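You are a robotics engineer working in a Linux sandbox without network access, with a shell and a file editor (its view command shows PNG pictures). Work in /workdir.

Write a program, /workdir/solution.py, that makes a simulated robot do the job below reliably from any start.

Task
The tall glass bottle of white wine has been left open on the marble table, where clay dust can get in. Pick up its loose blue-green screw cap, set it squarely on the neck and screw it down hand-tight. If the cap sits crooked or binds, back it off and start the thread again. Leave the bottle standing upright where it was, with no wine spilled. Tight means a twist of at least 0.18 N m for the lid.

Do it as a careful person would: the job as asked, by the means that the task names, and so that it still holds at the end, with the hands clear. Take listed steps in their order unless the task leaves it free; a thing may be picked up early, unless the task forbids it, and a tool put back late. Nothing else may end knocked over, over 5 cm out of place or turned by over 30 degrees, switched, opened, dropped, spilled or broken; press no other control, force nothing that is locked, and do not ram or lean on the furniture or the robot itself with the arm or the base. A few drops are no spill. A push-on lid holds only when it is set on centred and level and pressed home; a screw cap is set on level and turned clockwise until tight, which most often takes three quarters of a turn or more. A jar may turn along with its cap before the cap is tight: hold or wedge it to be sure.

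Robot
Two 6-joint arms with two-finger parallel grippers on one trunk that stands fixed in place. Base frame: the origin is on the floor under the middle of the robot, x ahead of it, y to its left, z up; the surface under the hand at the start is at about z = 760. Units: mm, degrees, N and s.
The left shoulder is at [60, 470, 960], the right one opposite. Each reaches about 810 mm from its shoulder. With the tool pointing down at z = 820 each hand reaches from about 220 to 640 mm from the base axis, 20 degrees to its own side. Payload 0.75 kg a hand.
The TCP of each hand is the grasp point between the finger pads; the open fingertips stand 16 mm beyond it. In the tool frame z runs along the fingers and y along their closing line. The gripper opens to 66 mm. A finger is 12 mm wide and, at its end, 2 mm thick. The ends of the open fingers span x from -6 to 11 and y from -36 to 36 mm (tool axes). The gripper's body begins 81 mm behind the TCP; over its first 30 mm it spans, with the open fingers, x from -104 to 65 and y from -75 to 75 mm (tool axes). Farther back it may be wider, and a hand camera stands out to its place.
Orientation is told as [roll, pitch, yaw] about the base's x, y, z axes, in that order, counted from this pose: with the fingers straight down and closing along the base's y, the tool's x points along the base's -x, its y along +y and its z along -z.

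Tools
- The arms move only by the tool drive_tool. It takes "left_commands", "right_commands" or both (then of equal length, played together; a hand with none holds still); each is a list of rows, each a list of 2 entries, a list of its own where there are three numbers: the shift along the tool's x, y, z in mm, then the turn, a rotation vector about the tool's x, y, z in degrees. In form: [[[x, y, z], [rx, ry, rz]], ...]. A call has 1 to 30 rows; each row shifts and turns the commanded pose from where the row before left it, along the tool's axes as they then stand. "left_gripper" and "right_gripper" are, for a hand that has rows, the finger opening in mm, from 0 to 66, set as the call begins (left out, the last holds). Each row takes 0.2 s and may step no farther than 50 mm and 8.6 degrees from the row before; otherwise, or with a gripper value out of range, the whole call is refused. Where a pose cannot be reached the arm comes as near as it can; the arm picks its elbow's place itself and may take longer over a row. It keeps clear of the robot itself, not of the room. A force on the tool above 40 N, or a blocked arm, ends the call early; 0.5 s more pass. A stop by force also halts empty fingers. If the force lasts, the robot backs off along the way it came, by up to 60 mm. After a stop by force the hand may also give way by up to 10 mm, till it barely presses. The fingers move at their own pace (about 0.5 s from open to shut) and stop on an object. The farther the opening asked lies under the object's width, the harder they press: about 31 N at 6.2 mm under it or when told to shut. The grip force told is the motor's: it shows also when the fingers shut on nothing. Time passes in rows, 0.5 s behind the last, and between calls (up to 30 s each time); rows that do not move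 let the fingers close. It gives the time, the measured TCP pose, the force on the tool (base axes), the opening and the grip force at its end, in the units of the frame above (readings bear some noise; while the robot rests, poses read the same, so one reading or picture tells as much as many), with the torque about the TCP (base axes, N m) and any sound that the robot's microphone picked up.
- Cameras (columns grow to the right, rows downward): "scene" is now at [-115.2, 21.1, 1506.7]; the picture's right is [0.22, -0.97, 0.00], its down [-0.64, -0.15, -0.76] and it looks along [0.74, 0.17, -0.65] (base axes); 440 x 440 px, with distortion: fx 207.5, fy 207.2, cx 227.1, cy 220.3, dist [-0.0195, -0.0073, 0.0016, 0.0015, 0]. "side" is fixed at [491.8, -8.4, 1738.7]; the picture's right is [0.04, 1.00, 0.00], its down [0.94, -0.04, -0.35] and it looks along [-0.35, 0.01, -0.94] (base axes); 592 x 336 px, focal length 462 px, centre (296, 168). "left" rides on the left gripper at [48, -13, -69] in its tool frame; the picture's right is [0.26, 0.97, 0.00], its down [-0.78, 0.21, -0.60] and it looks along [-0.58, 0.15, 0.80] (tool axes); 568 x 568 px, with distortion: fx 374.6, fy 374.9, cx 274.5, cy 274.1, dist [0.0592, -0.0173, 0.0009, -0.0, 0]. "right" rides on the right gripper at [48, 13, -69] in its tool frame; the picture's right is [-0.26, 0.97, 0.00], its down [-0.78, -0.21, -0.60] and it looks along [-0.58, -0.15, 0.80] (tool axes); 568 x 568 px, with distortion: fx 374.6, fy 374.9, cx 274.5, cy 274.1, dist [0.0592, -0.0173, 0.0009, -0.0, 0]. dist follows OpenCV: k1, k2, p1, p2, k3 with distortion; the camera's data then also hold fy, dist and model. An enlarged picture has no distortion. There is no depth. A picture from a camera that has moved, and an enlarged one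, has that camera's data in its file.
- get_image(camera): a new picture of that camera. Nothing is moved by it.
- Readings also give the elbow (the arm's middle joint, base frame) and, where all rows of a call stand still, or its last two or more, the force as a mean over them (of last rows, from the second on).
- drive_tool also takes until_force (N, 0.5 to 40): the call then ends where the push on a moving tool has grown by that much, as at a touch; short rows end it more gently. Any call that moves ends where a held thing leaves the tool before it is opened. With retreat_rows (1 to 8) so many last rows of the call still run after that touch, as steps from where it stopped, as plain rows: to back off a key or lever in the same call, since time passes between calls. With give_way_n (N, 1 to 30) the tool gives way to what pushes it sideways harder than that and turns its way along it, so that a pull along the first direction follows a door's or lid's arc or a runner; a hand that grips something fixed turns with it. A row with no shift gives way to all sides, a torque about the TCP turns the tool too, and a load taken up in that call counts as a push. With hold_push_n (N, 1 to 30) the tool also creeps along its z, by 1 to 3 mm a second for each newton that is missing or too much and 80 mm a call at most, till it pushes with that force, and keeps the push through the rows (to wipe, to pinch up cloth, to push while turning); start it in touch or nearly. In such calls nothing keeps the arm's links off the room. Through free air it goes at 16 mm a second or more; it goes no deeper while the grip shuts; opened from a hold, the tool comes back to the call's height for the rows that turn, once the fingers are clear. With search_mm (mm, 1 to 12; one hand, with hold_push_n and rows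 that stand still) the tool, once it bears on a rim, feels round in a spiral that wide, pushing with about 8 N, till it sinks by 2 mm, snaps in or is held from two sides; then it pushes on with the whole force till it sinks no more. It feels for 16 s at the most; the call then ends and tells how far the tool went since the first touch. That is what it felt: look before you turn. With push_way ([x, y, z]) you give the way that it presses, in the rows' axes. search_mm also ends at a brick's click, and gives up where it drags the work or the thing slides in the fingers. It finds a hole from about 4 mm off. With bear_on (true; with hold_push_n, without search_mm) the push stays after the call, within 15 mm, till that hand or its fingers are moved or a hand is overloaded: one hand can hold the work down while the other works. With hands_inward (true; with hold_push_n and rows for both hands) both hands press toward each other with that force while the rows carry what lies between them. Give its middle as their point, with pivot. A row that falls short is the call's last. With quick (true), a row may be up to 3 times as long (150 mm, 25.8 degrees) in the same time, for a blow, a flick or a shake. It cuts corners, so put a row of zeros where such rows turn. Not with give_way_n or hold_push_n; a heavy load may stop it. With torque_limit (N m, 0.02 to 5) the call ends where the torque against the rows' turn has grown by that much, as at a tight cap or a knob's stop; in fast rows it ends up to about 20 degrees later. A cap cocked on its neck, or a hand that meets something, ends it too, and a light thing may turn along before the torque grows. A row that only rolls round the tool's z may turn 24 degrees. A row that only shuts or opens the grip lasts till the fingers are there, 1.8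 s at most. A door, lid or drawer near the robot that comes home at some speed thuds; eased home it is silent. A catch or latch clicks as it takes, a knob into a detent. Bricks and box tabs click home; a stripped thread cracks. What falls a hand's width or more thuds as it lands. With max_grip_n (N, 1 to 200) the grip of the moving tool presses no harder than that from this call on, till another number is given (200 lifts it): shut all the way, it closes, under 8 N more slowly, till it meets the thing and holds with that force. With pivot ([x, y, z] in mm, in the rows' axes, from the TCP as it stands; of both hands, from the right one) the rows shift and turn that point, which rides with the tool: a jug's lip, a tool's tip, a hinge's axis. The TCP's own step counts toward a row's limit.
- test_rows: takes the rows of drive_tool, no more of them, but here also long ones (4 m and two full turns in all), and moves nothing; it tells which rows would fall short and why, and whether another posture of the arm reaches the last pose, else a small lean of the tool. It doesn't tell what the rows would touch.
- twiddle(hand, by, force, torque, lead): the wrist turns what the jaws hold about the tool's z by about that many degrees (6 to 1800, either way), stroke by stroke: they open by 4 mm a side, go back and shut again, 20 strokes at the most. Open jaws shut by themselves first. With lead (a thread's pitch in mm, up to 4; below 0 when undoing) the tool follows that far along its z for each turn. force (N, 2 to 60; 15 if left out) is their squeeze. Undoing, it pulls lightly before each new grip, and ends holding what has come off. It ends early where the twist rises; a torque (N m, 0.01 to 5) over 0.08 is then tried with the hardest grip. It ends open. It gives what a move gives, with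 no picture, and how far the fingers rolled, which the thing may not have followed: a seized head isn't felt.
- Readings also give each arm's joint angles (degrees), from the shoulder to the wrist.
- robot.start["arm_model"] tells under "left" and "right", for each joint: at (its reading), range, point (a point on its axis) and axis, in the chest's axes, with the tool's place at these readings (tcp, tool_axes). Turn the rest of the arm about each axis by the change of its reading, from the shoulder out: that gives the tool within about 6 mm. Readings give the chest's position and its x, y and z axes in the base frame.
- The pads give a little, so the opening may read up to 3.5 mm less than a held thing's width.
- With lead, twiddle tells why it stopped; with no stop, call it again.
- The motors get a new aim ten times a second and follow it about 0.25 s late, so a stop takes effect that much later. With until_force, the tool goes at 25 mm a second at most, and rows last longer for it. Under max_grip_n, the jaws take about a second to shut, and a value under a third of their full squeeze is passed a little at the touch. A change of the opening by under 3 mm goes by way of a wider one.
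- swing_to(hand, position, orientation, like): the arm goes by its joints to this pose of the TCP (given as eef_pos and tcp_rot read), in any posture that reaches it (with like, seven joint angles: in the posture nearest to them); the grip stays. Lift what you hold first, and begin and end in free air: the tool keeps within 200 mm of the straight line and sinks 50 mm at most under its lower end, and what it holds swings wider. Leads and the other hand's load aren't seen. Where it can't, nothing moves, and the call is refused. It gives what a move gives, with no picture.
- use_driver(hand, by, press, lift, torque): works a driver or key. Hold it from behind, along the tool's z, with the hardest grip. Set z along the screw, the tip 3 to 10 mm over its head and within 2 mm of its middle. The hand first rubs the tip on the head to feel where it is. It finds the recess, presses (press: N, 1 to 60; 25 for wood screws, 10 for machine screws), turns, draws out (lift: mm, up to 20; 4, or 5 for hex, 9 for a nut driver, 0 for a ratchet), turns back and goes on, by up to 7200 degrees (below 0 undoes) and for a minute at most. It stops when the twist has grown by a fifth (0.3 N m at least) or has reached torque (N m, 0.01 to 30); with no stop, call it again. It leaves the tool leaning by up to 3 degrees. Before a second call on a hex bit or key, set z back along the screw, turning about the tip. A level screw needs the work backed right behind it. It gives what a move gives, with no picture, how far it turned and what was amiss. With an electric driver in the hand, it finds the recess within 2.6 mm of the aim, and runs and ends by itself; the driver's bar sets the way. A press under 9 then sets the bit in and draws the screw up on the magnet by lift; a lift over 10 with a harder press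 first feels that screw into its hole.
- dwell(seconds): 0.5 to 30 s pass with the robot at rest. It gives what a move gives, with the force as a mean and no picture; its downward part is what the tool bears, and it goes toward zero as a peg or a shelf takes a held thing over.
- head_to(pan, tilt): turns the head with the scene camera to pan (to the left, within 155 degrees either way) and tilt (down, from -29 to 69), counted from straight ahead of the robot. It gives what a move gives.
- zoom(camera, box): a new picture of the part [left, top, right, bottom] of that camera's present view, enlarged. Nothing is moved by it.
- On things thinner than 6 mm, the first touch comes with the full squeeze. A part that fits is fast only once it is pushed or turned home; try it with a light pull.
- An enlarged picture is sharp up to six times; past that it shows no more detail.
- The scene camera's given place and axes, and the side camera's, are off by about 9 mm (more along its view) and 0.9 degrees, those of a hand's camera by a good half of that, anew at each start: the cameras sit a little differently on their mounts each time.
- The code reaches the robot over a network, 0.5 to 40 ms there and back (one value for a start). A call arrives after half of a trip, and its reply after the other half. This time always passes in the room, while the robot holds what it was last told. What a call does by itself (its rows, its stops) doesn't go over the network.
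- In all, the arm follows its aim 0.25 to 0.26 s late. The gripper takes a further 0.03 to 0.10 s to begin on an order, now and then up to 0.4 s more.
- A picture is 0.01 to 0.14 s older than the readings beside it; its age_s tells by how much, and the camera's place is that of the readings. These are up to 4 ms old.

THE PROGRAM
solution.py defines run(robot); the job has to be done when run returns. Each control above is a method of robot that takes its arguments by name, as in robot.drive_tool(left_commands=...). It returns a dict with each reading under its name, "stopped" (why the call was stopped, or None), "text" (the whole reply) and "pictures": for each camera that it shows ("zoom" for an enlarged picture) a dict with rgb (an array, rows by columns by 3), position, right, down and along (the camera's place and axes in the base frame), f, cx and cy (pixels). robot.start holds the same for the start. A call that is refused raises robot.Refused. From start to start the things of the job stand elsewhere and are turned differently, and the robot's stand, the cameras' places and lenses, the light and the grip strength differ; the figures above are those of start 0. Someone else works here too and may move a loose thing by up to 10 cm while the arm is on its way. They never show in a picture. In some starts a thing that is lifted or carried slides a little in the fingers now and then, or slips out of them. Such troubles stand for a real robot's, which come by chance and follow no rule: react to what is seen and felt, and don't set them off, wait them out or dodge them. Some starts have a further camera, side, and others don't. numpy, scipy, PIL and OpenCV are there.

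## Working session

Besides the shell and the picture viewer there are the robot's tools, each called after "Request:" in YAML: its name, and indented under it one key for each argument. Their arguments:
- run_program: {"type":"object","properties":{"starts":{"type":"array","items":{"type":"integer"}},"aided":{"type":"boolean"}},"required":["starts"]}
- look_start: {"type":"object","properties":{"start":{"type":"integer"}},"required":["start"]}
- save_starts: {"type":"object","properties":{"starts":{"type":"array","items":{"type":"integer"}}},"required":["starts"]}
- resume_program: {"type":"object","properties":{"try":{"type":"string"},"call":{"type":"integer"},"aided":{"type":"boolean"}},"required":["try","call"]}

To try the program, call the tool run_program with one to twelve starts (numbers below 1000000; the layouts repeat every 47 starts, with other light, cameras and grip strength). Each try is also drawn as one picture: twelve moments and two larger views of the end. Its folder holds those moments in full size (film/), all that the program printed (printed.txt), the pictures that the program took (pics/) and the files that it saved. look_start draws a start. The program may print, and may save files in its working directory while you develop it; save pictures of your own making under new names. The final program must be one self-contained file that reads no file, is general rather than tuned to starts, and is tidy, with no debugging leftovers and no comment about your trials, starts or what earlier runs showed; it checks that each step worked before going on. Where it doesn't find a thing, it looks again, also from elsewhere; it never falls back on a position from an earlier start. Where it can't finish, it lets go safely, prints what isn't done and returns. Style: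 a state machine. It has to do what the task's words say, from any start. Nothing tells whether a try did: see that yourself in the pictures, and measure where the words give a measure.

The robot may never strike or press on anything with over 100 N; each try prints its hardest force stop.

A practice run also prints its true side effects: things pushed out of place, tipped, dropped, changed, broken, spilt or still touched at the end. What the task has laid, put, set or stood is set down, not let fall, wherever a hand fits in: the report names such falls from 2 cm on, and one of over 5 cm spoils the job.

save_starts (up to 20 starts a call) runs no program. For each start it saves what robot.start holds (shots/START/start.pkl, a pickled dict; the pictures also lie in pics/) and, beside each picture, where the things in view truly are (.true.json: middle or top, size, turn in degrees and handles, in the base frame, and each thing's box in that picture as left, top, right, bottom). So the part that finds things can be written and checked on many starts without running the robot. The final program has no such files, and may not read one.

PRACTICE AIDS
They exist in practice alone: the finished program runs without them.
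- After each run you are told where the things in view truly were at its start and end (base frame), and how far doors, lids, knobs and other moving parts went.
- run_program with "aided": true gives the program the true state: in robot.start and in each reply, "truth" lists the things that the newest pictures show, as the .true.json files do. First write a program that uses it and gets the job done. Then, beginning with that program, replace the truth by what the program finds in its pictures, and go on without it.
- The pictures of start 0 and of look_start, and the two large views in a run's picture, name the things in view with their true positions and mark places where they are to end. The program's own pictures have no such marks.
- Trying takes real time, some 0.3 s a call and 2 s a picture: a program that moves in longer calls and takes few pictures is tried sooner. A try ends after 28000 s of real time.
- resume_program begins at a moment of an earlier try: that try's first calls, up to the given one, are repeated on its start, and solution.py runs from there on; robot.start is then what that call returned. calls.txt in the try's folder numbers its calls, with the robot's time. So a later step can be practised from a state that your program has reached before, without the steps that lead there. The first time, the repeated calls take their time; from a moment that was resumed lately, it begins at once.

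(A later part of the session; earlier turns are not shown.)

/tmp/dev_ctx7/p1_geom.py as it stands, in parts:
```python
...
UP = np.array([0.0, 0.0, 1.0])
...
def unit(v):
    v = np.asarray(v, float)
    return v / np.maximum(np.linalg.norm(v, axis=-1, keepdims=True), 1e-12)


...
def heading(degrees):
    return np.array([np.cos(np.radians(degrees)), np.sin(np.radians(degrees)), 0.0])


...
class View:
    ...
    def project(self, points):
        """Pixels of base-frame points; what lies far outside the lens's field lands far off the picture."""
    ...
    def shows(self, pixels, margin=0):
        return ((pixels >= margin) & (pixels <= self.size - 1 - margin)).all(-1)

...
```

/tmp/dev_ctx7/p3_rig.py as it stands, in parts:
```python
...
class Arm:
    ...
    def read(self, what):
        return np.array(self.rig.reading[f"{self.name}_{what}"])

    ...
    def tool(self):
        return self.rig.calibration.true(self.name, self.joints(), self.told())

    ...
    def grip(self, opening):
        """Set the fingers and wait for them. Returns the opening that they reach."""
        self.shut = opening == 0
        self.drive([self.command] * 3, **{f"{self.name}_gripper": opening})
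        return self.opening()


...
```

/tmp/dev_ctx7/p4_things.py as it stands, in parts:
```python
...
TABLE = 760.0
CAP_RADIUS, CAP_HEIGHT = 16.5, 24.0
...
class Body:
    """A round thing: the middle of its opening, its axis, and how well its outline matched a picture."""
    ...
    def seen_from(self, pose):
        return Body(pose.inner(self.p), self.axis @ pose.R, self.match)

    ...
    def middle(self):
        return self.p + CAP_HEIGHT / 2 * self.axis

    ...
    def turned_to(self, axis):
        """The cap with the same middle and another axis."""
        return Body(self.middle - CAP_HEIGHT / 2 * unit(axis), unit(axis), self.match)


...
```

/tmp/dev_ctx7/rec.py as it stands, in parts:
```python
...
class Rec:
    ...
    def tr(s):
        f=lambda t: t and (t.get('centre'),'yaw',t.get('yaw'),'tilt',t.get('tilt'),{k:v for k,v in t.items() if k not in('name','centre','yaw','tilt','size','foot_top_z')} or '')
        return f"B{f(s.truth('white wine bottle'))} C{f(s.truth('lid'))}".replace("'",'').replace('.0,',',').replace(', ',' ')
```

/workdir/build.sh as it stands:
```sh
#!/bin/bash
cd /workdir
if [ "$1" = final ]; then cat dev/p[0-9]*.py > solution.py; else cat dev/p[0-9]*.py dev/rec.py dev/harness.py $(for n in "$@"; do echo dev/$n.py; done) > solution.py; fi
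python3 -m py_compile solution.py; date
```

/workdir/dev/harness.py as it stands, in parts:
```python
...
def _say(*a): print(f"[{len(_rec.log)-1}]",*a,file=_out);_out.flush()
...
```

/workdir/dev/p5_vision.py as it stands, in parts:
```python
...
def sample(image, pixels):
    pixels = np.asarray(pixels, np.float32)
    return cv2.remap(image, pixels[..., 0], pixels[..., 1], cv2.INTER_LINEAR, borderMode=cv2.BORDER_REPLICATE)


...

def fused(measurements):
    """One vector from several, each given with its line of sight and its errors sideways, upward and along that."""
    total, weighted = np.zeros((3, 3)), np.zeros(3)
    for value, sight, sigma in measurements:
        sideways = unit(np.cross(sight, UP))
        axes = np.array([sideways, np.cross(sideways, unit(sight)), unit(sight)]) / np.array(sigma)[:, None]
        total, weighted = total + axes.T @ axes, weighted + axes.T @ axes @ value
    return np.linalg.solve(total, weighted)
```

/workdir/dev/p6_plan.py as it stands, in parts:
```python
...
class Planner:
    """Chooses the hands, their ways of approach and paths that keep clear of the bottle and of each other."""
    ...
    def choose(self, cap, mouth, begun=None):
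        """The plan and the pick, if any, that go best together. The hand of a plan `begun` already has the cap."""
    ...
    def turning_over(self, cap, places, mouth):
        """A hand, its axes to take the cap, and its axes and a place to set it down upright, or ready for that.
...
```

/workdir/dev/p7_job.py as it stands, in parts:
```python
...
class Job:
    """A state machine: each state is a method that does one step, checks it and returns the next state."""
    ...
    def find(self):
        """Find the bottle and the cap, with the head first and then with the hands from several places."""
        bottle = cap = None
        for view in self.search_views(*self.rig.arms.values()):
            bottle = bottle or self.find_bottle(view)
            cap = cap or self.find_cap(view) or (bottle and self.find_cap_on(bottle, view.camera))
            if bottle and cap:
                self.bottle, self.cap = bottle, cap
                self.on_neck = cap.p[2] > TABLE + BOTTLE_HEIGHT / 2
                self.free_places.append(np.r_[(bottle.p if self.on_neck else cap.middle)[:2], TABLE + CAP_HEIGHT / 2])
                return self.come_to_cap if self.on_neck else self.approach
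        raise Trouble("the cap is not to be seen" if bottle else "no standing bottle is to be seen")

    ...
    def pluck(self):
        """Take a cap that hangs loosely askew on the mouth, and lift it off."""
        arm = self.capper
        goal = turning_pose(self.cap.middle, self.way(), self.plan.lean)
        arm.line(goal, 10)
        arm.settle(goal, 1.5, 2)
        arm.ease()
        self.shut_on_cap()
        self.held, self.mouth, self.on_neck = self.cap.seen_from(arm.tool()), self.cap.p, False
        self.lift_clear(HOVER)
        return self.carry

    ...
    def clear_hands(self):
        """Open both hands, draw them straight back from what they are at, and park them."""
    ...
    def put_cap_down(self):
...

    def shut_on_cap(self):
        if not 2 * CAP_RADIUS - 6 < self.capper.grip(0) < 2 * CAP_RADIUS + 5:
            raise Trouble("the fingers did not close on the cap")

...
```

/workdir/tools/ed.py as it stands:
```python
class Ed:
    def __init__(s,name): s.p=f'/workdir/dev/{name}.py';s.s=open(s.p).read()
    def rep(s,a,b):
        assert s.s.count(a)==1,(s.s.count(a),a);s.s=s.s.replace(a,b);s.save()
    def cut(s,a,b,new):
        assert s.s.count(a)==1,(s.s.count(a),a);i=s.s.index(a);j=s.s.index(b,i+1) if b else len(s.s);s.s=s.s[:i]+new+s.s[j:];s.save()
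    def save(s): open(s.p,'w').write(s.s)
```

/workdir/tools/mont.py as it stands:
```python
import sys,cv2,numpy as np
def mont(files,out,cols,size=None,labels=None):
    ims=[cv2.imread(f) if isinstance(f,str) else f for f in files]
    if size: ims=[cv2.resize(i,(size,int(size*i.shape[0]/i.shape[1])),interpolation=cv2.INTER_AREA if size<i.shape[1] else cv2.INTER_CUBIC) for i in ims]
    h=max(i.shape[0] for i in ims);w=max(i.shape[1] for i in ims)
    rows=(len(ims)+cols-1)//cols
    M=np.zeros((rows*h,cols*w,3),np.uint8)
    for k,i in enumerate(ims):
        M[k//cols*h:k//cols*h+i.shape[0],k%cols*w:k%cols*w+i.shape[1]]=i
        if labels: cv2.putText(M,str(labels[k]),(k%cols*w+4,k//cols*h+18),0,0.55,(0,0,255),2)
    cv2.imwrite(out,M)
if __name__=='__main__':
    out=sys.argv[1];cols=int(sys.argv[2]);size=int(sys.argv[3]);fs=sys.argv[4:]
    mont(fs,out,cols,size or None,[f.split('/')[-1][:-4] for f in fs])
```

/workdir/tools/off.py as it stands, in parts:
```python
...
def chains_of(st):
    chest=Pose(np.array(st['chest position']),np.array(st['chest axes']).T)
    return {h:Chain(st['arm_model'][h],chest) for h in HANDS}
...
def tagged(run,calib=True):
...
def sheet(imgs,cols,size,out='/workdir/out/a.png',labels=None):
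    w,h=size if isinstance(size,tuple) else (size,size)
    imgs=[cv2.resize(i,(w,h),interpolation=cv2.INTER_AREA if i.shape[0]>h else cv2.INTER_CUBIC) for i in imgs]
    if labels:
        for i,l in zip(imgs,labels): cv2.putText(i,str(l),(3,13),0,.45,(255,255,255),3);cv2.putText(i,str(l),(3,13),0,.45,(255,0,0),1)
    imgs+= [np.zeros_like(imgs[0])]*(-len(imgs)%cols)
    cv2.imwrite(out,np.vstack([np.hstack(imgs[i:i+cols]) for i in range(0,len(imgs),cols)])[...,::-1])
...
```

Request:
run_program:
  starts: [142,143,147,148]
  aided: true

```text
start 142: the program ran to its end; ended at 236 s after 146 calls; force stops 0; side effects: none; picture: runs/033_start142/film.png
truly, at the start (base frame, mm): white wine bottle middle [395.0, 4.0, 908.0], turned -171.0 degrees; small spray bottle trigger middle [543.0, 548.0, 940.0], turned to -0.0 degrees (shut 0.0, open 20.0); small spray bottle middle [549.0, 519.0, 872.0], turned -80.0 degrees; lid middle [370.0, -70.0, 772.0], turned 180.0 degrees; stirring stick middle [579.0, -80.0, 853.0], turned -177.0 degrees; glaze brush middle [571.0, -70.0, 854.0], turned -174.0 degrees
truly, at the end (base frame, mm): white wine bottle middle [395.0, 4.0, 908.0], turned -171.0 degrees; small spray bottle trigger middle [543.0, 548.0, 940.0], turned to -0.0 degrees (shut 0.0, open 20.0); banding wheel top middle [610.0, -290.0, 817.0], turned to 0.0 degrees (shut 0.0, open 360.0); small spray bottle middle [549.0, 519.0, 872.0], turned -80.0 degrees; round paintbrush middle [666.0, 332.0, 847.0], turned -148.0 degrees; filbert paintbrush middle [682.0, 345.0, 858.0], turned -141.0 degrees; small round sponge middle [560.0, 360.0, 774.0]; stirring stick middle [579.0, -80.0, 853.0], turned -177.0 degrees; liner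 paintbrush middle [699.0, 338.0, 850.0], turned -132.0 degrees; bisque tile middle [550.0, 220.0, 764.0], turned -176.0 degrees; flat paintbrush middle [691.0, 339.0, 830.0], turned -144.0 degrees; flat paintbrush middle [705.0, 325.0, 845.0], turned -169.0 degrees; glaze jar lid middle [580.0, 70.0, 844.0], turned -90.0 degrees; banding wheel middle [610.0, -290.0, 781.0], turned 180.0 degrees; mop paintbrush middle [700.0, 278.0, 829.0], turned -162.0 degrees; glaze brush middle [571.0, -70.0, 854.0], turned -174.0 degrees
truly, parts that move: small spray bottle trigger turns from 0 (shut) to 20 (open) degrees: -0 at the start, -0 to -0 on the way, -0 at the end; banding wheel top turns from 0 (shut) to 360 (open) degrees: 0 at the start, 0 to 0 on the way, 0 at the end
turn_over: no hand can move the fallen cap
turn_over: no hand can move the fallen cap
turn_over: no hand can move the fallen cap
turn_over: no hand can move the fallen cap
turn_over: no hand can move the fallen cap
turn_over: no hand can move the fallen cap
turn_over: no hand can move the fallen cap
not done: the cap is not on the bottle

start 143: the program ran to its end; ended at 245 s after 176 calls; force stops 0; side effects: none; picture: runs/033_start143/film.png
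truly, at the start (base frame, mm): white wine bottle middle [408.0, 55.0, 908.0], turned 3.0 degrees; lid middle [370.0, -20.0, 772.0], turned 180.0 degrees; glaze jar lid middle [580.0, 120.0, 844.0], turned -90.0 degrees; stirring stick middle [579.0, -30.0, 853.0], turned -177.0 degrees; glaze brush middle [571.0, -20.0, 854.0], turned -174.0 degrees
truly, at the end (base frame, mm): white wine bottle middle [408.0, 55.0, 908.0], turned 3.0 degrees; small spray bottle trigger middle [543.0, 598.0, 940.0], turned to -0.0 degrees (shut 0.0, open 20.0); banding wheel top middle [610.0, -240.0, 817.0], turned to 0.0 degrees (shut 0.0, open 360.0); round paintbrush middle [666.0, 382.0, 847.0], turned -148.0 degrees; glaze jar lid middle [580.0, 120.0, 844.0], turned -90.0 degrees; filbert paintbrush middle [682.0, 395.0, 858.0], turned -141.0 degrees; small spray bottle middle [549.0, 569.0, 872.0], turned -80.0 degrees; bisque tile middle [550.0, 270.0, 764.0], turned -176.0 degrees; small round sponge middle [560.0, 410.0, 774.0]; liner paintbrush middle [699.0, 388.0, 850.0], turned -132.0 degrees; mop paintbrush middle [700.0, 328.0, 829.0], turned -162.0 degrees; flat paintbrush middle [691.0, 389.0, 830.0], turned -144.0 degrees; flat paintbrush middle [705.0, 375.0, 845.0], turned -169.0 degrees; detail paintbrush middle [715.0, 341.0, 849.0], turned -125.0 degrees; flat paintbrush middle [709.0, 334.0, 834.0], turned -163.0 degrees; banding wheel middle [610.0, -240.0, 781.0], turned 180.0 degrees
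truly, parts that move: small spray bottle trigger turns from 0 (shut) to 20 (open) degrees: -0 at the start, -0 to -0 on the way, -0 at the end; banding wheel top turns from 0 (shut) to 360 (open) degrees: 0 at the start, 0 to 0 on the way, 0 at the end
turn_over: the fingers did not close on the cap
turn_over: no hand can move the fallen cap
turn_over: no hand can move the fallen cap
turn_over: no hand can move the fallen cap
turn_over: no hand can move the fallen cap
turn_over: no hand can move the fallen cap
turn_over: no hand can move the fallen cap
not done: the cap is not on the bottle

start 147: the program ran to its end; ended at 206 s after 190 calls; force stops 0; side effects: none; picture: runs/033_start147/film.png
truly, at the start (base frame, mm): white wine bottle middle [388.0, 191.0, 908.0], turned -158.0 degrees; unfired clay tile middle [450.0, -535.0, 765.0], turned 174.0 degrees; calliper leg middle [329.0, -647.0, 766.0], turned to 0.0 degrees (shut 0.0, open 60.0); calliper wing nut middle [255.0, -670.0, 774.0], turned to 0.0 degrees (shut 0.0, open 180.0); glaze jar lid middle [580.0, 120.0, 844.0], turned -90.0 degrees
truly, at the end (base frame, mm): white wine bottle middle [388.0, 191.0, 908.0], turned -158.0 degrees; small spray bottle trigger middle [543.0, 599.0, 940.0], turned to -0.0 degrees (shut 0.0, open 20.0); round paintbrush middle [666.0, 382.0, 847.0], turned -148.0 degrees; banding wheel top middle [610.0, -240.0, 817.0], turned to 0.0 degrees (shut 0.0, open 360.0); glaze jar lid middle [580.0, 120.0, 844.0], turned -90.0 degrees; filbert paintbrush middle [681.0, 396.0, 858.0], turned -141.0 degrees; small spray bottle middle [548.0, 569.0, 872.0], turned -80.0 degrees; bisque tile middle [550.0, 270.0, 764.0], turned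 -176.0 degrees; small round sponge middle [560.0, 410.0, 774.0]; liner paintbrush middle [699.0, 389.0, 850.0], turned -132.0 degrees; mop paintbrush middle [700.0, 329.0, 829.0], turned -162.0 degrees; flat paintbrush middle [691.0, 389.0, 830.0], turned -144.0 degrees; flat paintbrush middle [705.0, 375.0, 845.0], turned -169.0 degrees; detail paintbrush middle [714.0, 341.0, 849.0], turned -125.0 degrees; flat paintbrush middle [709.0, 334.0, 834.0], turned -163.0 degrees; round paintbrush middle [705.0, 370.0, 834.0], turned -117.0 degrees
truly, parts that move: calliper leg turns from 0 (shut) to 60 (open) degrees: 0 at the start, 0 to 0 on the way, 0 at the end; calliper wing nut turns from 0 (shut) to 180 (open) degrees: 0 at the start, 0 to 0 on the way, 0 at the end; banding wheel top turns from 0 (shut) to 360 (open) degrees: 0 at the start, 0 to 0 on the way, 0 at the end; small spray bottle trigger turns from 0 (shut) to 20 (open) degrees: -0 at the start, -0 to -0 on the way, -0 at the end

start 148: the program ran to its end; ended at 367 s after 309 calls; force stops 0; side effects: none; picture: runs/033_start148/film.png
truly, at the start (base frame, mm): white wine bottle middle [391.0, 165.0, 908.0], turned -20.0 degrees; unfired clay tile middle [450.0, -535.0, 765.0], turned 174.0 degrees; glaze jar lid middle [580.0, 120.0, 844.0], turned -90.0 degrees; calliper leg middle [329.0, -647.0, 766.0], turned to 0.0 degrees (shut 0.0, open 60.0); calliper wing nut middle [255.0, -670.0, 774.0], turned to 0.0 degrees (shut 0.0, open 180.0); lid middle [370.0, -20.0, 772.0], turned -180.0 degrees
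truly, at the end (base frame, mm): white wine bottle middle [391.0, 165.0, 908.0], turned -20.0 degrees; small spray bottle trigger middle [543.0, 599.0, 940.0], turned to -0.0 degrees (shut 0.0, open 20.0); round paintbrush middle [666.0, 382.0, 847.0], turned -148.0 degrees; glaze jar lid middle [580.0, 120.0, 844.0], turned -90.0 degrees; filbert paintbrush middle [681.0, 396.0, 858.0], turned -141.0 degrees; bisque tile middle [550.0, 270.0, 764.0], turned -176.0 degrees; banding wheel top middle [610.0, -240.0, 817.0], turned to 0.0 degrees (shut 0.0, open 360.0); small round sponge middle [560.0, 410.0, 774.0]; small spray bottle middle [548.0, 569.0, 872.0], turned -80.0 degrees; liner paintbrush middle [699.0, 389.0, 850.0], turned -132.0 degrees; mop paintbrush middle [700.0, 329.0, 829.0], turned -162.0 degrees; flat paintbrush middle [691.0, 389.0, 830.0], turned -144.0 degrees; flat paintbrush middle [705.0, 375.0, 845.0], turned -169.0 degrees; detail paintbrush middle [714.0, 341.0, 849.0], turned -125.0 degrees; flat paintbrush middle [709.0, 334.0, 834.0], turned -163.0 degrees; round paintbrush middle [705.0, 370.0, 834.0], turned -117.0 degrees
truly, parts that move: calliper leg turns from 0 (shut) to 60 (open) degrees: 0 at the start, 0 to 0 on the way, 0 at the end; calliper wing nut turns from 0 (shut) to 180 (open) degrees: 0 at the start, 0 to 0 on the way, 0 at the end; small spray bottle trigger turns from 0 (shut) to 20 (open) degrees: -0 at the start, -0 to -0 on the way, -0 at the end; banding wheel top turns from 0 (shut) to 360 (open) degrees: 0 at the start, 0 to 0 on the way, 0 at the end
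```

```bash
cd /workdir && for s in 142 143 147 148; do echo "=== $s"; grep -v "s BOTTLE\|s CAP \|PLAN\|FIND\|APPROACH\|RECOVER\|SURVEY\|s CAP_ON_TABLE\|way round" runs/033_start$s/diag.txt | sed 's/B(\[[^)]*)//' | cut -c1-200 | sed -n 2,48p; done
```

```text
=== 142
[34] PICK t=26  C([370 -70 772.0] yaw 180 tilt 0 )
[35]      r CAP_ON_TABLE 0.63 [375.7 -69.3 760.6] d [-5.4  1.6  5.1] tilt 0.2
[35]      on table 0.63 [375.7 -69.3 772.6] [0. 0. 1.]
[35]    INJECT flip
[35] TURN_OVER t=26  C([370 -70 772.0] yaw 180 tilt 0 )
[36]    TURN right take z [-0.07  0.57 -0.82] x [-0.1   0.81  0.57] put z [ 0.5   0.5  -0.71] x [-0.5  -0.5  -0.71] axis [-0. -0. -1.] -> [ 0.7   0.69 -0.17] [381. -71. 772.]
[43]      r CAP 0.50 [375.  -70.7 782.7] d [-0.8 -1.4 -1.9] tilt 178.3
[45]      r CAP 0.55 [375.3 -70.5 783. ] d [0.3 0.1 0.3] tilt 175.9
[78] PICK t=79  C([377 -70 777.0] yaw -47 tilt 90 )
[79]      r CAP_ON_TABLE 0.17 [383.  -74.2 766.7] d [-7.1 -5.7  6. ] tilt 0.1
[79]      r CAP 0.19 [387.8 -66.  782.2] d [-2.3  2.5 -2.5] tilt 179.9
[79]      r CAP 0.61 [376.3 -76.2 777.8] d [-0.   1.  -0.2] tilt 91.5
[79]      on table 0.61 [384.9 -67.8 777.5] [-0.72 -0.7   0.03]
[79]    INJECT flip
[79] TURN_OVER t=79  C([377 -70 777.0] yaw -47 tilt 90 )
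[80]   !! turn_over Trouble('no hand can move the fallen cap')
[89] PICK t=101  C([377 -70 777.0] yaw -47 tilt 90 )
[90]      r CAP_ON_TABLE 0.19 [376.6 -80.8 774.4] d [-13.6 -12.3  13.8] tilt 0.2
[90]      r CAP 0.19 [383.3 -69.1 787.7] d [-6.9 -0.6  3.1] tilt 179.6
[90]      r CAP 0.60 [376.  -75.  776.9] d [-0.   0.2  0.1] tilt 90.8
[90]      on table 0.6 [384.9 -66.9 776.7] [-0.74 -0.67  0.01]
[90] TURN_OVER t=101  C([377 -70 777.0] yaw -47 tilt 90 )
[91]   !! turn_over Trouble('no hand can move the fallen cap')
[100] PICK t=124  C([377 -70 777.0] yaw -47 tilt 90 )
[101]      r CAP_ON_TABLE 0.19 [376.9 -81.4 774.6] d [-13.3 -12.9  14.1] tilt 0.1
[101]      r CAP 0.19 [383.7 -69.3 787.9] d [-6.5 -0.8  3.4] tilt 179.6
[101]      r CAP 0.59 [376.5 -75.1 777. ] d [-0.   0.2  0.1] tilt 90.8
[101]      on table 0.59 [385.4 -67.1 776.8] [-0.75 -0.67  0.01]
[101] TURN_OVER t=124  C([377 -70 777.0] yaw -47 tilt 90 )
[102]   !! turn_over Trouble('no hand can move the fallen cap')
[111] PICK t=147  C([377 -70 777.0] yaw -47 tilt 90 )
[112]      r CAP_ON_TABLE 0.18 [383.7 -74.1 766.4] d [-6.4 -5.6  5.7] tilt 0.1
[112]      r CAP 0.19 [382.5 -70.6 789.1] d [-7.6 -2.1  4.4] tilt 179.7
[112]      r CAP 0.60 [376.5 -74.8 777.1] d [-0.   0.1  0.1] tilt 90.7
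[112]      on table 0.6 [385.4 -66.8 776.9] [-0.75 -0.67  0.01]
[112] TURN_OVER t=147  C([377 -70 777.0] yaw -47 tilt 90 )
[113]   !! turn_over Trouble('no hand can move the fallen cap')
[122] PICK t=172  C([377 -70 777.0] yaw -47 tilt 90 )
[123]      r CAP_ON_TABLE 0.20 [384.8 -71.9 763.8] d [-5.1 -3.5  2.9] tilt 0.1
[123]      r CAP 0.19 [383.3 -69.2 787.8] d [-6.6 -0.7  2.9] tilt 179.4
[123]      r CAP 0.61 [376.3 -76.2 777.6] d [-0.   1.1 -0.2] tilt 91.4
[123]      on table 0.61 [384.9 -67.9 777.3] [-0.72 -0.7   0.03]
[123] TURN_OVER t=172  C([377 -70 777.0] yaw -47 tilt 90 )
[124]   !! turn_over Trouble('no hand can move the fallen cap')
[133] PICK t=198  C([377 -70 777.0] yaw -47 tilt 90 )
[134]      r CAP_ON_TABLE 0.21 [384.8 -72.5 764.1] d [-5.4 -4.   3.5] tilt 0.1
[134]      r CAP 0.19 [383.5 -69.4 787.9] d [-6.7 -0.9  3.3] tilt 179.5
=== 143
[36] PICK t=26  C([370 -20 772.0] yaw 180 tilt 0 )
[37]      r CAP_ON_TABLE 0.63 [369.7 -19.6 759.8] d [-6.  -1.5  5.8] tilt 0.2
[37]      on table 0.63 [369.7 -19.6 771.8] [0. 0. 1.]
[37]    INJECT flip
[37] TURN_OVER t=26  C([370 -20 772.0] yaw 180 tilt 0 )
[38]    TURN right take z [-0.2   0.54 -0.82] x [-0.29  0.77  0.57] put z [ 0.68  0.18 -0.71] x [-0.68 -0.18 -0.71] axis [-0. -0. -1.] -> [ 0.95  0.25 -0.17] [376. -18. 772.]
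[45]      r CAP 0.53 [370.2 -19.8 779.3] d [ 0.5 -0.3 -4.5] tilt 178.1
[47]      r CAP 0.52 [370.5 -20.4 781.1] d [ 0.3 -0.6  1.7] tilt 174.9
[80] PICK t=78  C([374 -17 777.0] yaw -75 tilt 90 )
[81]      r CAP_ON_TABLE 0.20 [374.7   0.8 754.4] d [-8.  14.5 -5.2] tilt 0.0
[81]      r CAP 0.23 [374.8   2.7 773.9] d [-8.  16.4 -9.7] tilt 179.8
[81]      r CAP 0.60 [364.2 -20.1 777.1] d [-0.1 -0.1  0.2] tilt 90.4
[81]      on table 0.6 [375.8 -17.  777. ] [-0.97 -0.26  0.01]
[81]    INJECT flip
[81] TURN_OVER t=78  C([374 -17 777.0] yaw -75 tilt 90 )
[82]    TURN right take z [-0.18  0.68 -0.71] x [ 0.18 -0.68 -0.71] put z [ 0.68  0.18 -0.71] x [-0.68 -0.18 -0.71] axis [ 0.97  0.26 -0.01] -> [ 0.26 -0.97 -0.01] [376. -18. 772.]
[89]      r CAP 0.68 [366.5 -18.9 776.5] d [ 2.3  1.2 -0.6] tilt 90.1
[91]      r CAP 0.68 [366.3 -18.4 776.4] d [-0.2  0.6 -0. ] tilt 90.9
[94]   !! turn_over Trouble('the fingers did not close on the cap')
[109] PICK t=121  C([377 5 777.0] yaw -80 tilt 90 )
[110]      r CAP_ON_TABLE 0.20 [372.1   2.1 770.2] d [-11.4  -5.3   7.7] tilt 0.2
[110]      r CAP 0.16 [386.6  25.1 774.8] d [  3.1  17.7 -11.7] tilt 179.6
[110]      r CAP 0.60 [369.2   4.2 775.7] d [ 0.  -0.1 -0.2] tilt 88.7
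[110]      on table 0.6 [381.1   6.2 776. ] [-0.98 -0.17 -0.02]
[110] TURN_OVER t=121  C([377 5 777.0] yaw -80 tilt 90 )
[111]   !! turn_over Trouble('no hand can move the fallen cap')
[122] PICK t=142  C([377 5 777.0] yaw -80 tilt 90 )
[123]      r CAP_ON_TABLE 0.20 [372.2   2.1 770. ] d [-11.6  -5.2   7.6] tilt 0.2
[123]      r CAP 0.17 [386.7  25.8 773.7] d [  2.9  18.5 -12.6] tilt 179.6
[123]      r CAP 0.61 [369.1   3.8 775.5] d [ 0.  -0.2 -0.3] tilt 88.7
[123]      on table 0.61 [380.9   5.9 775.7] [-0.98 -0.17 -0.02]
[123] TURN_OVER t=142  C([377 5 777.0] yaw -80 tilt 90 )
[124]   !! turn_over Trouble('no hand can move the fallen cap')
[135] PICK t=164  C([377 5 777.0] yaw -80 tilt 90 )
[136]      r CAP_ON_TABLE 0.17 [406.2  26.1 755.7] d [22.4 18.7 -6.7] tilt 0.3
[136]      r CAP 0.16 [386.1  25.  774.8] d [  2.3  17.6 -11.5] tilt 179.8
[136]      r CAP 0.59 [369.    4.2 775.4] d [ 0.  -0.1 -0.2] tilt 88.8
[136]      on table 0.59 [380.8   6.3 775.7] [-0.99 -0.17 -0.02]
[136] TURN_OVER t=164  C([377 5 777.0] yaw -80 tilt 90 )
[137]   !! turn_over Trouble('no hand can move the fallen cap')
[148] PICK t=187  C([377 5 777.0] yaw -80 tilt 90 )
[149]      r CAP_ON_TABLE 0.18 [371.2  -7.6 769.7] d [-12.7 -14.9   7.4] tilt 0.1
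[149]      r CAP 0.16 [386.5  25.6 774. ] d [  2.6  18.2 -12.2] tilt 179.7
[149]      r CAP 0.59 [369.    3.9 775.5] d [ 0.  -0.1 -0.3] tilt 88.7
[149]      on table 0.59 [380.8   6.  775.7] [-0.98 -0.18 -0.02]
[149] TURN_OVER t=187  C([377 5 777.0] yaw -80 tilt 90 )
[150]   !! turn_over Trouble('no hand can move the fallen cap')
=== 147
[38] PICK t=30  C([370 -20 772.0] yaw -180 tilt 0 )
[39]      l CAP_ON_TABLE 0.69 [365.9 -24.5 760.2] d [-3.3 -0.7  3. ] tilt 0.3
[39]      on table 0.69 [366.  -24.5 772.2] [0.01 0.   1.  ]
[39]    INJECT flip
[39] TURN_OVER t=30  C([370 -20 772.0] yaw -180 tilt 0 )
[40]    TURN right take z [ 0.47 -0.33 -0.82] x [ 0.67 -0.47  0.57] put z [ 0.    0.71 -0.71] x [-0.   -0.71 -0.71] axis [-0.01 -0.   -1.  ] -> [-0.    0.99 -0.17] [369. -24. 772.]
[49]      r CAP 0.49 [368.4 -27.  778.9] d [ 2.4 -2.5 -5.2] tilt 179.2
[51]      r CAP 0.59 [367.  -26.6 782.5] d [-1.4  0.5  3.6] tilt 178.1
[95] PICK t=94  C([365 -21 776.0] yaw 180 tilt 90 )
[96]      l CAP_ON_TABLE 0.25 [367.8 -23.9 758.9] d [ 3.8 -3.3 -1.8] tilt 0.4
[96]      l CAP 0.24 [376.6 -28.  774.6] d [ 12.7  -7.4 -10. ] tilt 179.3
[96]      l CAP 0.61 [359.  -32.2 777.1] d [ 0.3 -0.2 -0. ] tilt 90.8
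[96]      on table 0.61 [358.9 -20.2 776.9] [-0.    1.   -0.01]
[96]    INJECT flip
[96] TURN_OVER t=94  C([365 -21 776.0] yaw 180 tilt 90 )
[97]    TURN right take z [-0.    0.57 -0.82] x [-0.    0.82  0.57] put z [ 0.71  0.   -0.71] x [-0.71  0.   -0.71] axis [ 0.   -1.    0.01] -> [0.16 0.   0.99] [369. -24. 772.]
[104]      r CAP 0.45 [364.  -14.1 775.6] d [ 5.1 -5.9 -1.1] tilt 90.6
[106]      r CAP 0.48 [363.9 -14.8 776.3] d [-0.1 -0.7  0.6] tilt 90.4
[145] PICK t=159  C([370 -14 772.0] yaw -112 tilt 0 )
[146]      l CAP_ON_TABLE 0.71 [365.5 -18.3 759.8] d [-3.6 -1.   3.1] tilt 0.4
[146]      on table 0.71 [365.6 -18.3 771.8] [0.01 0.   1.  ]
[147]      l CAP_ON_TABLE 0.71 [365.6 -18.1 759.8] d [0.  0.3 0. ] tilt 0.4
[150]      l CAP_ON_TABLE 0.59 [365.3 -17.6 759.8] d [-0.3  0.5 -0.1] tilt 0.6
[156] CARRY t=170  C([326 21 844.0] yaw -113 tilt 1 )
[157]      l anycap 0.63 [322.3  17.7 831.7] d [ 0.3  1.5 -0.4] tilt 2.0
[165] STOP  C([384 188 1111.0] yaw -134 tilt 4 )
[190] END  C([368 -20 772.0] yaw -118 tilt 0 )
=== 148
[38] PICK t=30  C([370 -20 772.0] yaw -180 tilt 0 )
[39]      l CAP_ON_TABLE 0.70 [372.  -17.8 762.8] d [-4.5 -0.5  6.2] tilt 0.2
[39]      on table 0.7 [372.  -17.8 774.8] [-0. -0.  1.]
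[39]    INJECT flip
[39] TURN_OVER t=30  C([370 -20 772.0] yaw -180 tilt 0 )
[40]    TURN left take z [ 0.36 -0.44 -0.82] x [ 0.52 -0.63  0.57] put z [ 0.5  -0.5  -0.71] x [-0.5   0.5  -0.71] axis [ 0.  0. -1.] -> [ 0.69 -0.7  -0.17] [377. -17. 772.]
[53]      l CAP 0.57 [371.3 -16.4 784.4] d [-0.6  1.5 -2.4] tilt 177.5
[56]      l CAP 0.56 [371.5 -16.4 785.4] d [ 0.2 -0.1  1. ] tilt 177.0
[98] PICK t=106  C([372 -24 777.0] yaw 45 tilt 90 )
[99]      l CAP_ON_TABLE 0.21 [372.7 -19.4 770.6] d [-3.9  1.6  6.9] tilt 0.4
[99]      l CAP 0.22 [379.2 -26.7 783.7] d [ 2.5 -5.7 -4. ] tilt 179.4
[99]      l CAP 0.69 [382.  -29.6 779.8] d [-0.2  0.2  0.3] tilt 90.5
[99]      on table 0.69 [373.5 -21.1 779.7] [-0.71  0.71 -0.01]
[99]    INJECT flip
[99] TURN_OVER t=106  C([372 -24 777.0] yaw 45 tilt 90 )
[100]    TURN left take z [ 0.24 -0.24 -0.94] x [-0.66  0.66 -0.34] put z [-0.09 -0.33 -0.94] x [ 0.24  0.91 -0.34] axis [ 0.71 -0.71  0.01] -> [-0.26 -0.97  0.01] [377. -17. 772.]
[111]      l CAP 0.65 [368.7 -15.  781.1] d [ 3.7 -2.4  1.5] tilt 96.9
[114]      l CAP 0.68 [368.4 -14.3 780.8] d [-0.2  0.8 -0.3] tilt 96.5
[155] PICK t=173  C([373 -19 777.0] yaw -15 tilt 90 )
[156]      l CAP_ON_TABLE 0.18 [375.  -18.5 766.2] d [-3.2 -1.6  4.2] tilt 0.4
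[156]      l CAP 0.18 [384.1 -28.8 781.5] d [  5.9 -11.8  -4.5] tilt 179.3
[156]      l CAP 0.58 [371.2 -28.2 779.9] d [-0.1  0.  -0.1] tilt 89.7
[156]      on table 0.58 [374.  -16.6 780. ] [0.24 0.97 0.01]
[156] TURN_OVER t=173  C([373 -19 777.0] yaw -15 tilt 90 )
[157]    TURN left take z [ 0.  0. -1.] x [-0.24 -0.97  0.  ] put z [ 0.  0. -1.] x [0.71 0.71 0.  ] axis [0.24 0.97 0.01] -> [-0.71 -0.71  0.01] [377. -17. 772.]
[168]      l CAP 0.69 [372.  -28.9 781.1] d [ 0.9 -0.7  1.2] tilt 90.8
[172]      l CAP 0.68 [372.1 -28.9 780.9] d [ 0.   0.  -0.3] tilt 90.9
[215] PICK t=249  C([375 -25 776.0] yaw 134 tilt 89 )
[216]      l CAP_ON_TABLE 0.30 [382.3 -21.3 765. ] d [-1.8 -2.2  5.2] tilt 0.3
[216]      l CAP 0.27 [381.2 -20.7 785.8] d [-3.  -1.6  1.9] tilt 178.9
[216]      l CAP 0.49 [372.4 -28.5 778.6] d [-0.1  0.1  0.1] tilt 90.0
[216]      on table 0.49 [380.8 -19.9 778.6] [-0.7  -0.72  0.  ]
[216] TURN_OVER t=249  C([375 -25 776.0] yaw 134 tilt 89 )
[217]    TURN right take z [ 0.4   0.41 -0.82] x [0.57 0.59 0.57] put z [ 0.71  0.   -0.71] x [-0.71  0.   -0.71] axis [-0.7  -0.72  0.  ] -> [0.17 0.   0.98] [377. -17. 772.]
[224]      r CAP 0.57 [385.  -14.2 779.9] d [-4.1 -3.   1.2] tilt 88.0
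[226]      r CAP 0.52 [386.  -13.6 778.9] d [ 0.9  0.6 -0.9] tilt 89.6
[261] PICK t=318  C([371 -18 772.0] yaw -136 tilt 0 )
[262]      l CAP_ON_TABLE 0.69 [373.3 -15.8 762.6] d [-4.2 -0.5  5.7] tilt 0.2
[262]      on table 0.69 [373.2 -15.8 774.6] [-0. -0.  1.]
[263]      l CAP_ON_TABLE 0.70 [373.2 -15.6 762.7] d [-0.   0.2  0.1] tilt 0.2
[266]      l CAP_ON_TABLE 0.65 [373.1 -15.2 762.8] d [-0.1  0.3  0.1] tilt 0.9
[271] CARRY t=328  C([329 16 845.0] yaw -136 tilt 0 )
[272]      l anycap 0.61 [329.8  18.1 835.5] d [ 0.4 -1.5  1.2] tilt 2.6
[280] STOP  C([390 164 1101.0] yaw -142 tilt 1 )
[309] END  C([378 -28 772.0] yaw -137 tilt 0 )
```

```bash
cd /workdir && cat > /tmp/e.py <<'E'
exec(open('/workdir/tools/ed.py').read())
e=Ed('p5_vision')
e.rep('''def fused(measurements):''','''def bare_places(view, mouth):
    """Places for the cap, well away from the bottle, round which a picture shows nothing but the light table top."""
    colours, found = cv2.GaussianBlur(view.rgb.astype(np.float32), (0, 0), 1.5), []
    disc = np.array([(x, y, -CAP_HEIGHT / 2) for x in range(-60, 61, 6) for y in range(-60, 61, 6) if np.hypot(x, y) < 63])
    for place in np.array(list(itertools.product((330, 370, 290), range(-280, 281, 40), [TABLE + CAP_HEIGHT / 2]))):
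        pixels = view.project(place + disc)
        light = sample(colours, pixels[None])[0].min(1)
        if view.shows(pixels).all() and light.min() > 0.7 * light.max() > 70 and np.hypot(*(place - mouth)[:2]) > 160:
            found.append(place)
    return sorted(found, key=lambda place: abs(place[1]))


def fused(measurements):''')
E
python3 /tmp/e.py
cat > tools/t5.py <<'E'
exec(open('/workdir/tools/off.py').read())
ims=[];labs=[]
for run in ['031_start%d'%s for s in (142,143,144,145,147,148,149,150,151,152,153,154)]:
    L,V,c=tagged(run);v=[v for v in V if v.camera=='scene' and v.k==26][0]
    B=[f for f in L[27][1]['fits']][0][1]
    P=bare_places(v,B);im=v.rgb.copy()
    for i,p in enumerate(P): cv2.circle(im,tuple(v.project(p).astype(int).tolist()),4,(255,0,0) if i<4 else (0,0,255),-1)
    ims.append(im);labs.append(run[-3:]+' %d'%len(P))
sheet(ims,4,340,labels=labs)
E
python3 tools/t5.py
```

```text
(no output)
```

View /workdir/out/a.png

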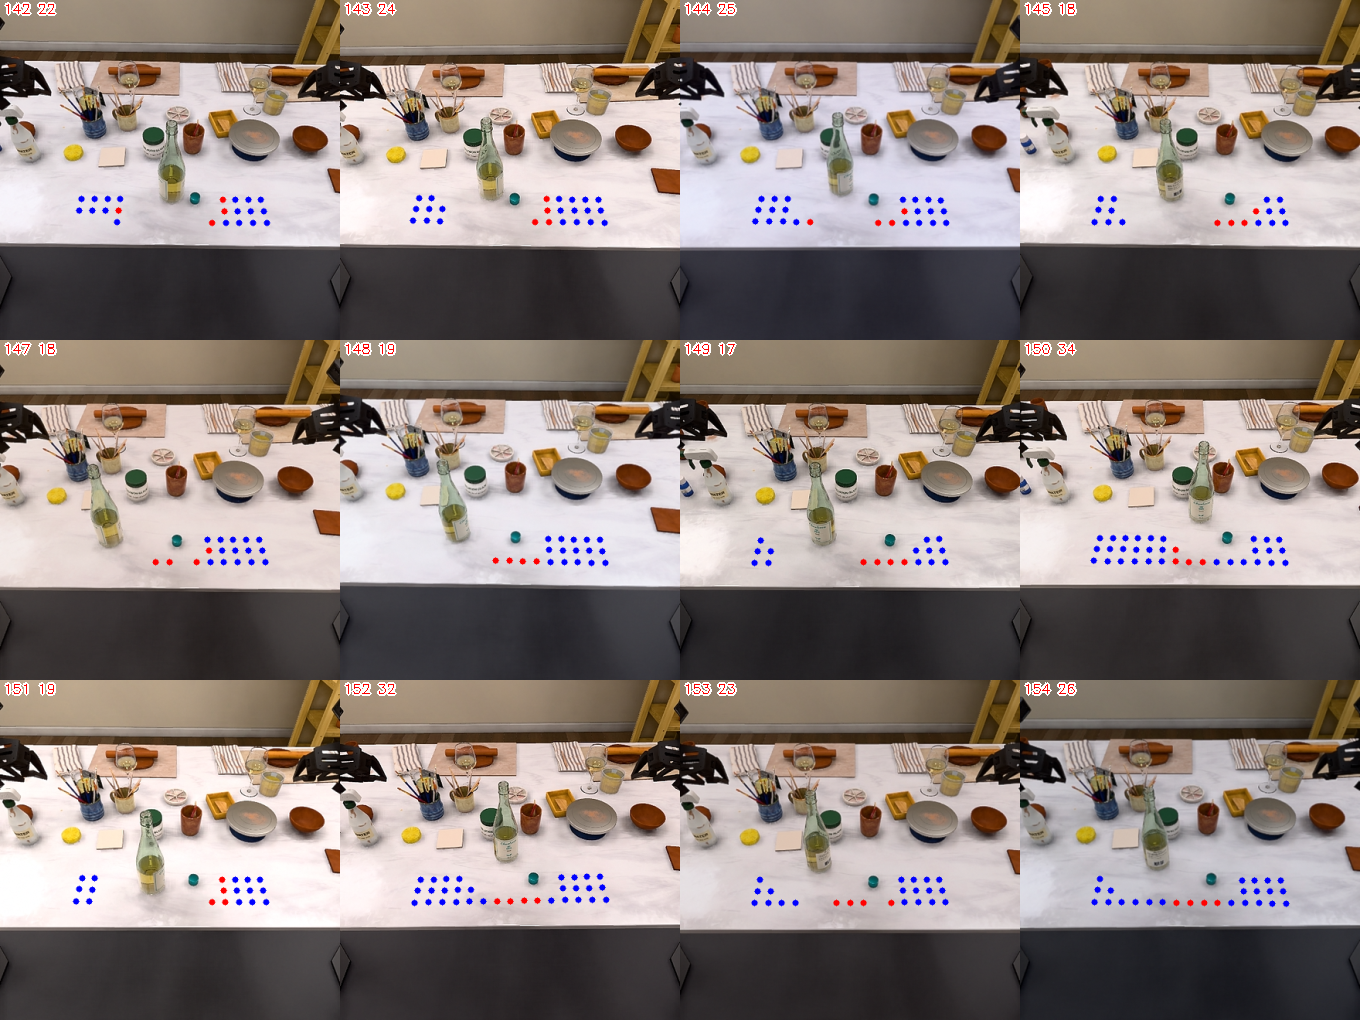

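```bash
cd /workdir && cat > /tmp/e.py <<'E'
exec(open('/workdir/tools/ed.py').read())
e=Ed('p7_job')
e.rep('''                self.free_places.append(np.r_[(bottle.p if self.on_neck else cap.middle)[:2], TABLE + CAP_HEIGHT / 2])
''','''                self.free_places = bare_places(view, bottle.p)[:12:3] + [cap.middle] * (not self.on_neck)
''')
e.rep('''        self.shut_on_cap()
        self.held = cap.seen_from(arm.tool())
''','''        self.shut_on_cap(CAP_HEIGHT if abs(axes[:, 1] @ cap.axis) > 0.7 else 2 * CAP_RADIUS)
        self.held = cap.seen_from(arm.tool())
''')
e.rep('''    def shut_on_cap(self):
        if not 2 * CAP_RADIUS - 6 < self.capper.grip(0) < 2 * CAP_RADIUS + 5:''','''    def shut_on_cap(self, width=2 * CAP_RADIUS):
        if not width - 6 < self.capper.grip(0) < width + 5:''')
E
python3 /tmp/e.py
cat > dev/flip.py <<'E'

_lot=locate_on_table;_flip={'on':True}
def locate_on_table(view,guess,reach,height=None):
    b=_lot(view,guess,reach,height)
    if reach==25:
        _say('     on table',round(b.match,2),b.middle.round(1),b.axis.round(2))
        if b.tilt>150: _flip['on']=False
        if _flip['on']: _say('   INJECT flip');b=b.turned_to(-b.axis)
    return b
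MOST_VISITS=10
def _stop(self): _say('STOP',_rec.tr());self.put_cap_down();self.clear_hands()
Job.watch=_stop
E
./build.sh flip
cat > tools/t6.py <<'E'
exec(open('/workdir/tools/off.py').read())
rng=np.random.default_rng(1);res=[]
for run in ['031_start%d'%s for s in (142,143,144,145,147,148,149,150,151,152,153,154)]:
    L,V,c=tagged(run);v=[v for v in V if v.camera=='scene' and v.k==26][0]
    B=[f for f in L[27][1]['fits']][0][1];P=bare_places(v,B)[:12:3];pl=Planner(chains_of(L[0][2]))
    while True:
        m=np.r_[rng.uniform(250,480),rng.uniform(-400,400),772]
        if np.hypot(*(m-B)[:2])>60: break
    ax=[-UP,heading(rng.uniform(0,360))][len(res)%2];cap=Body(m-12*ax,ax);t=time.time();steps=[]
    try:
        for i in range(5):
            if cap.tilt<15 and pl.choose(cap.middle,B)[1] is not None: break
            h,take,put,place=pl.turning_over(cap,P+[cap.middle],B);a=put@take.T@cap.axis
            a=UP if a[2]>.8 else unit(a*[1,1,0]);cap=Body(place-12*a,a);steps.append((h[0],place[:2].round().tolist(),a.round(2).tolist()))
    except Trouble as e: steps.append(str(e))
    print(run,B.round(),m.round(),ax.round(2),steps,round(time.time()-t));res.append(1)
E
python3 tools/t6.py
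```

```text
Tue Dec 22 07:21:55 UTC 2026
031_start142 [ 398.    2. 1061.] [368. 360. 772.] [-0. -0. -1.] [('l', [290.0, -120.0], [0.26, -0.97, -0.0]), ('r', [290.0, -120.0], [0.0, 0.0, 1.0])] 12
031_start143 [ 410.   56. 1057.] [ 468. -151.  772.] [-0.89  0.46  0.  ] [('r', [290.0, -80.0], [0.0, 0.0, 1.0])] 6
031_start144 [ 429.   38. 1058.] [440. -73. 772.] [-0. -0. -1.] [('r', [290.0, -80.0], [0.0, 1.0, -0.0]), ('l', [290.0, -80.0], [0.0, 0.0, 1.0])] 10
031_start145 [ 405.   61. 1058.] [256. 203. 772.] [-0.97 -0.24  0.  ] [('l', [290.0, -80.0], [0.0, 0.0, 1.0])] 6
031_start147 [ 384.  186. 1059.] [326. 231. 772.] [-0. -0. -1.] [('l', [290.0, 0.0], [0.26, -0.97, -0.0]), ('r', [290.0, 0.0], [0.0, 0.0, 1.0])] 10
031_start148 [ 391.  168. 1057.] [ 354. -293.  772.] [-0.82  0.57  0.  ] [('r', [290.0, 0.0], [0.0, 0.0, 1.0])] 5
031_start149 [ 392.   84. 1058.] [ 297. -190.  772.] [-0. -0. -1.] [('l', [290.0, -40.0], [0.26, -0.97, -0.0]), ('r', [290.0, -40.0], [0.0, 0.0, 1.0])] 12
031_start150 [ 482.  -36. 1055.] [314. -12. 772.] [ 0.99 -0.12  0.  ] [('l', [290.0, 0.0], [0.97, 0.26, 0.0]), ('l', [290.0, 0.0], [0.0, 0.0, 1.0])] 8
031_start151 [ 359.   62. 1056.] [471. 180. 772.] [-0. -0. -1.] [('l', [290.0, -120.0], [0.26, -0.97, -0.0]), ('r', [290.0, -120.0], [0.0, 0.0, 1.0])] 13
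031_start152 [ 474.   14. 1059.] [ 314. -271.  772.] [ 0.98 -0.19  0.  ] [('r', [290.0, 0.0], [0.0, 0.0, 1.0])] 5
031_start153 [ 444.  103. 1056.] [ 369. -307.  772.] [-0. -0. -1.] [('r', [290.0, 0.0], [0.26, 0.97, -0.0]), ('l', [290.0, 0.0], [0.0, 0.0, 1.0])] 9
031_start154 [ 450.  111. 1058.] [ 461. -368.  772.] [-0.98 -0.18  0.  ] [('r', [290.0, 0.0], [0.0, 0.0, 1.0])] 4
```

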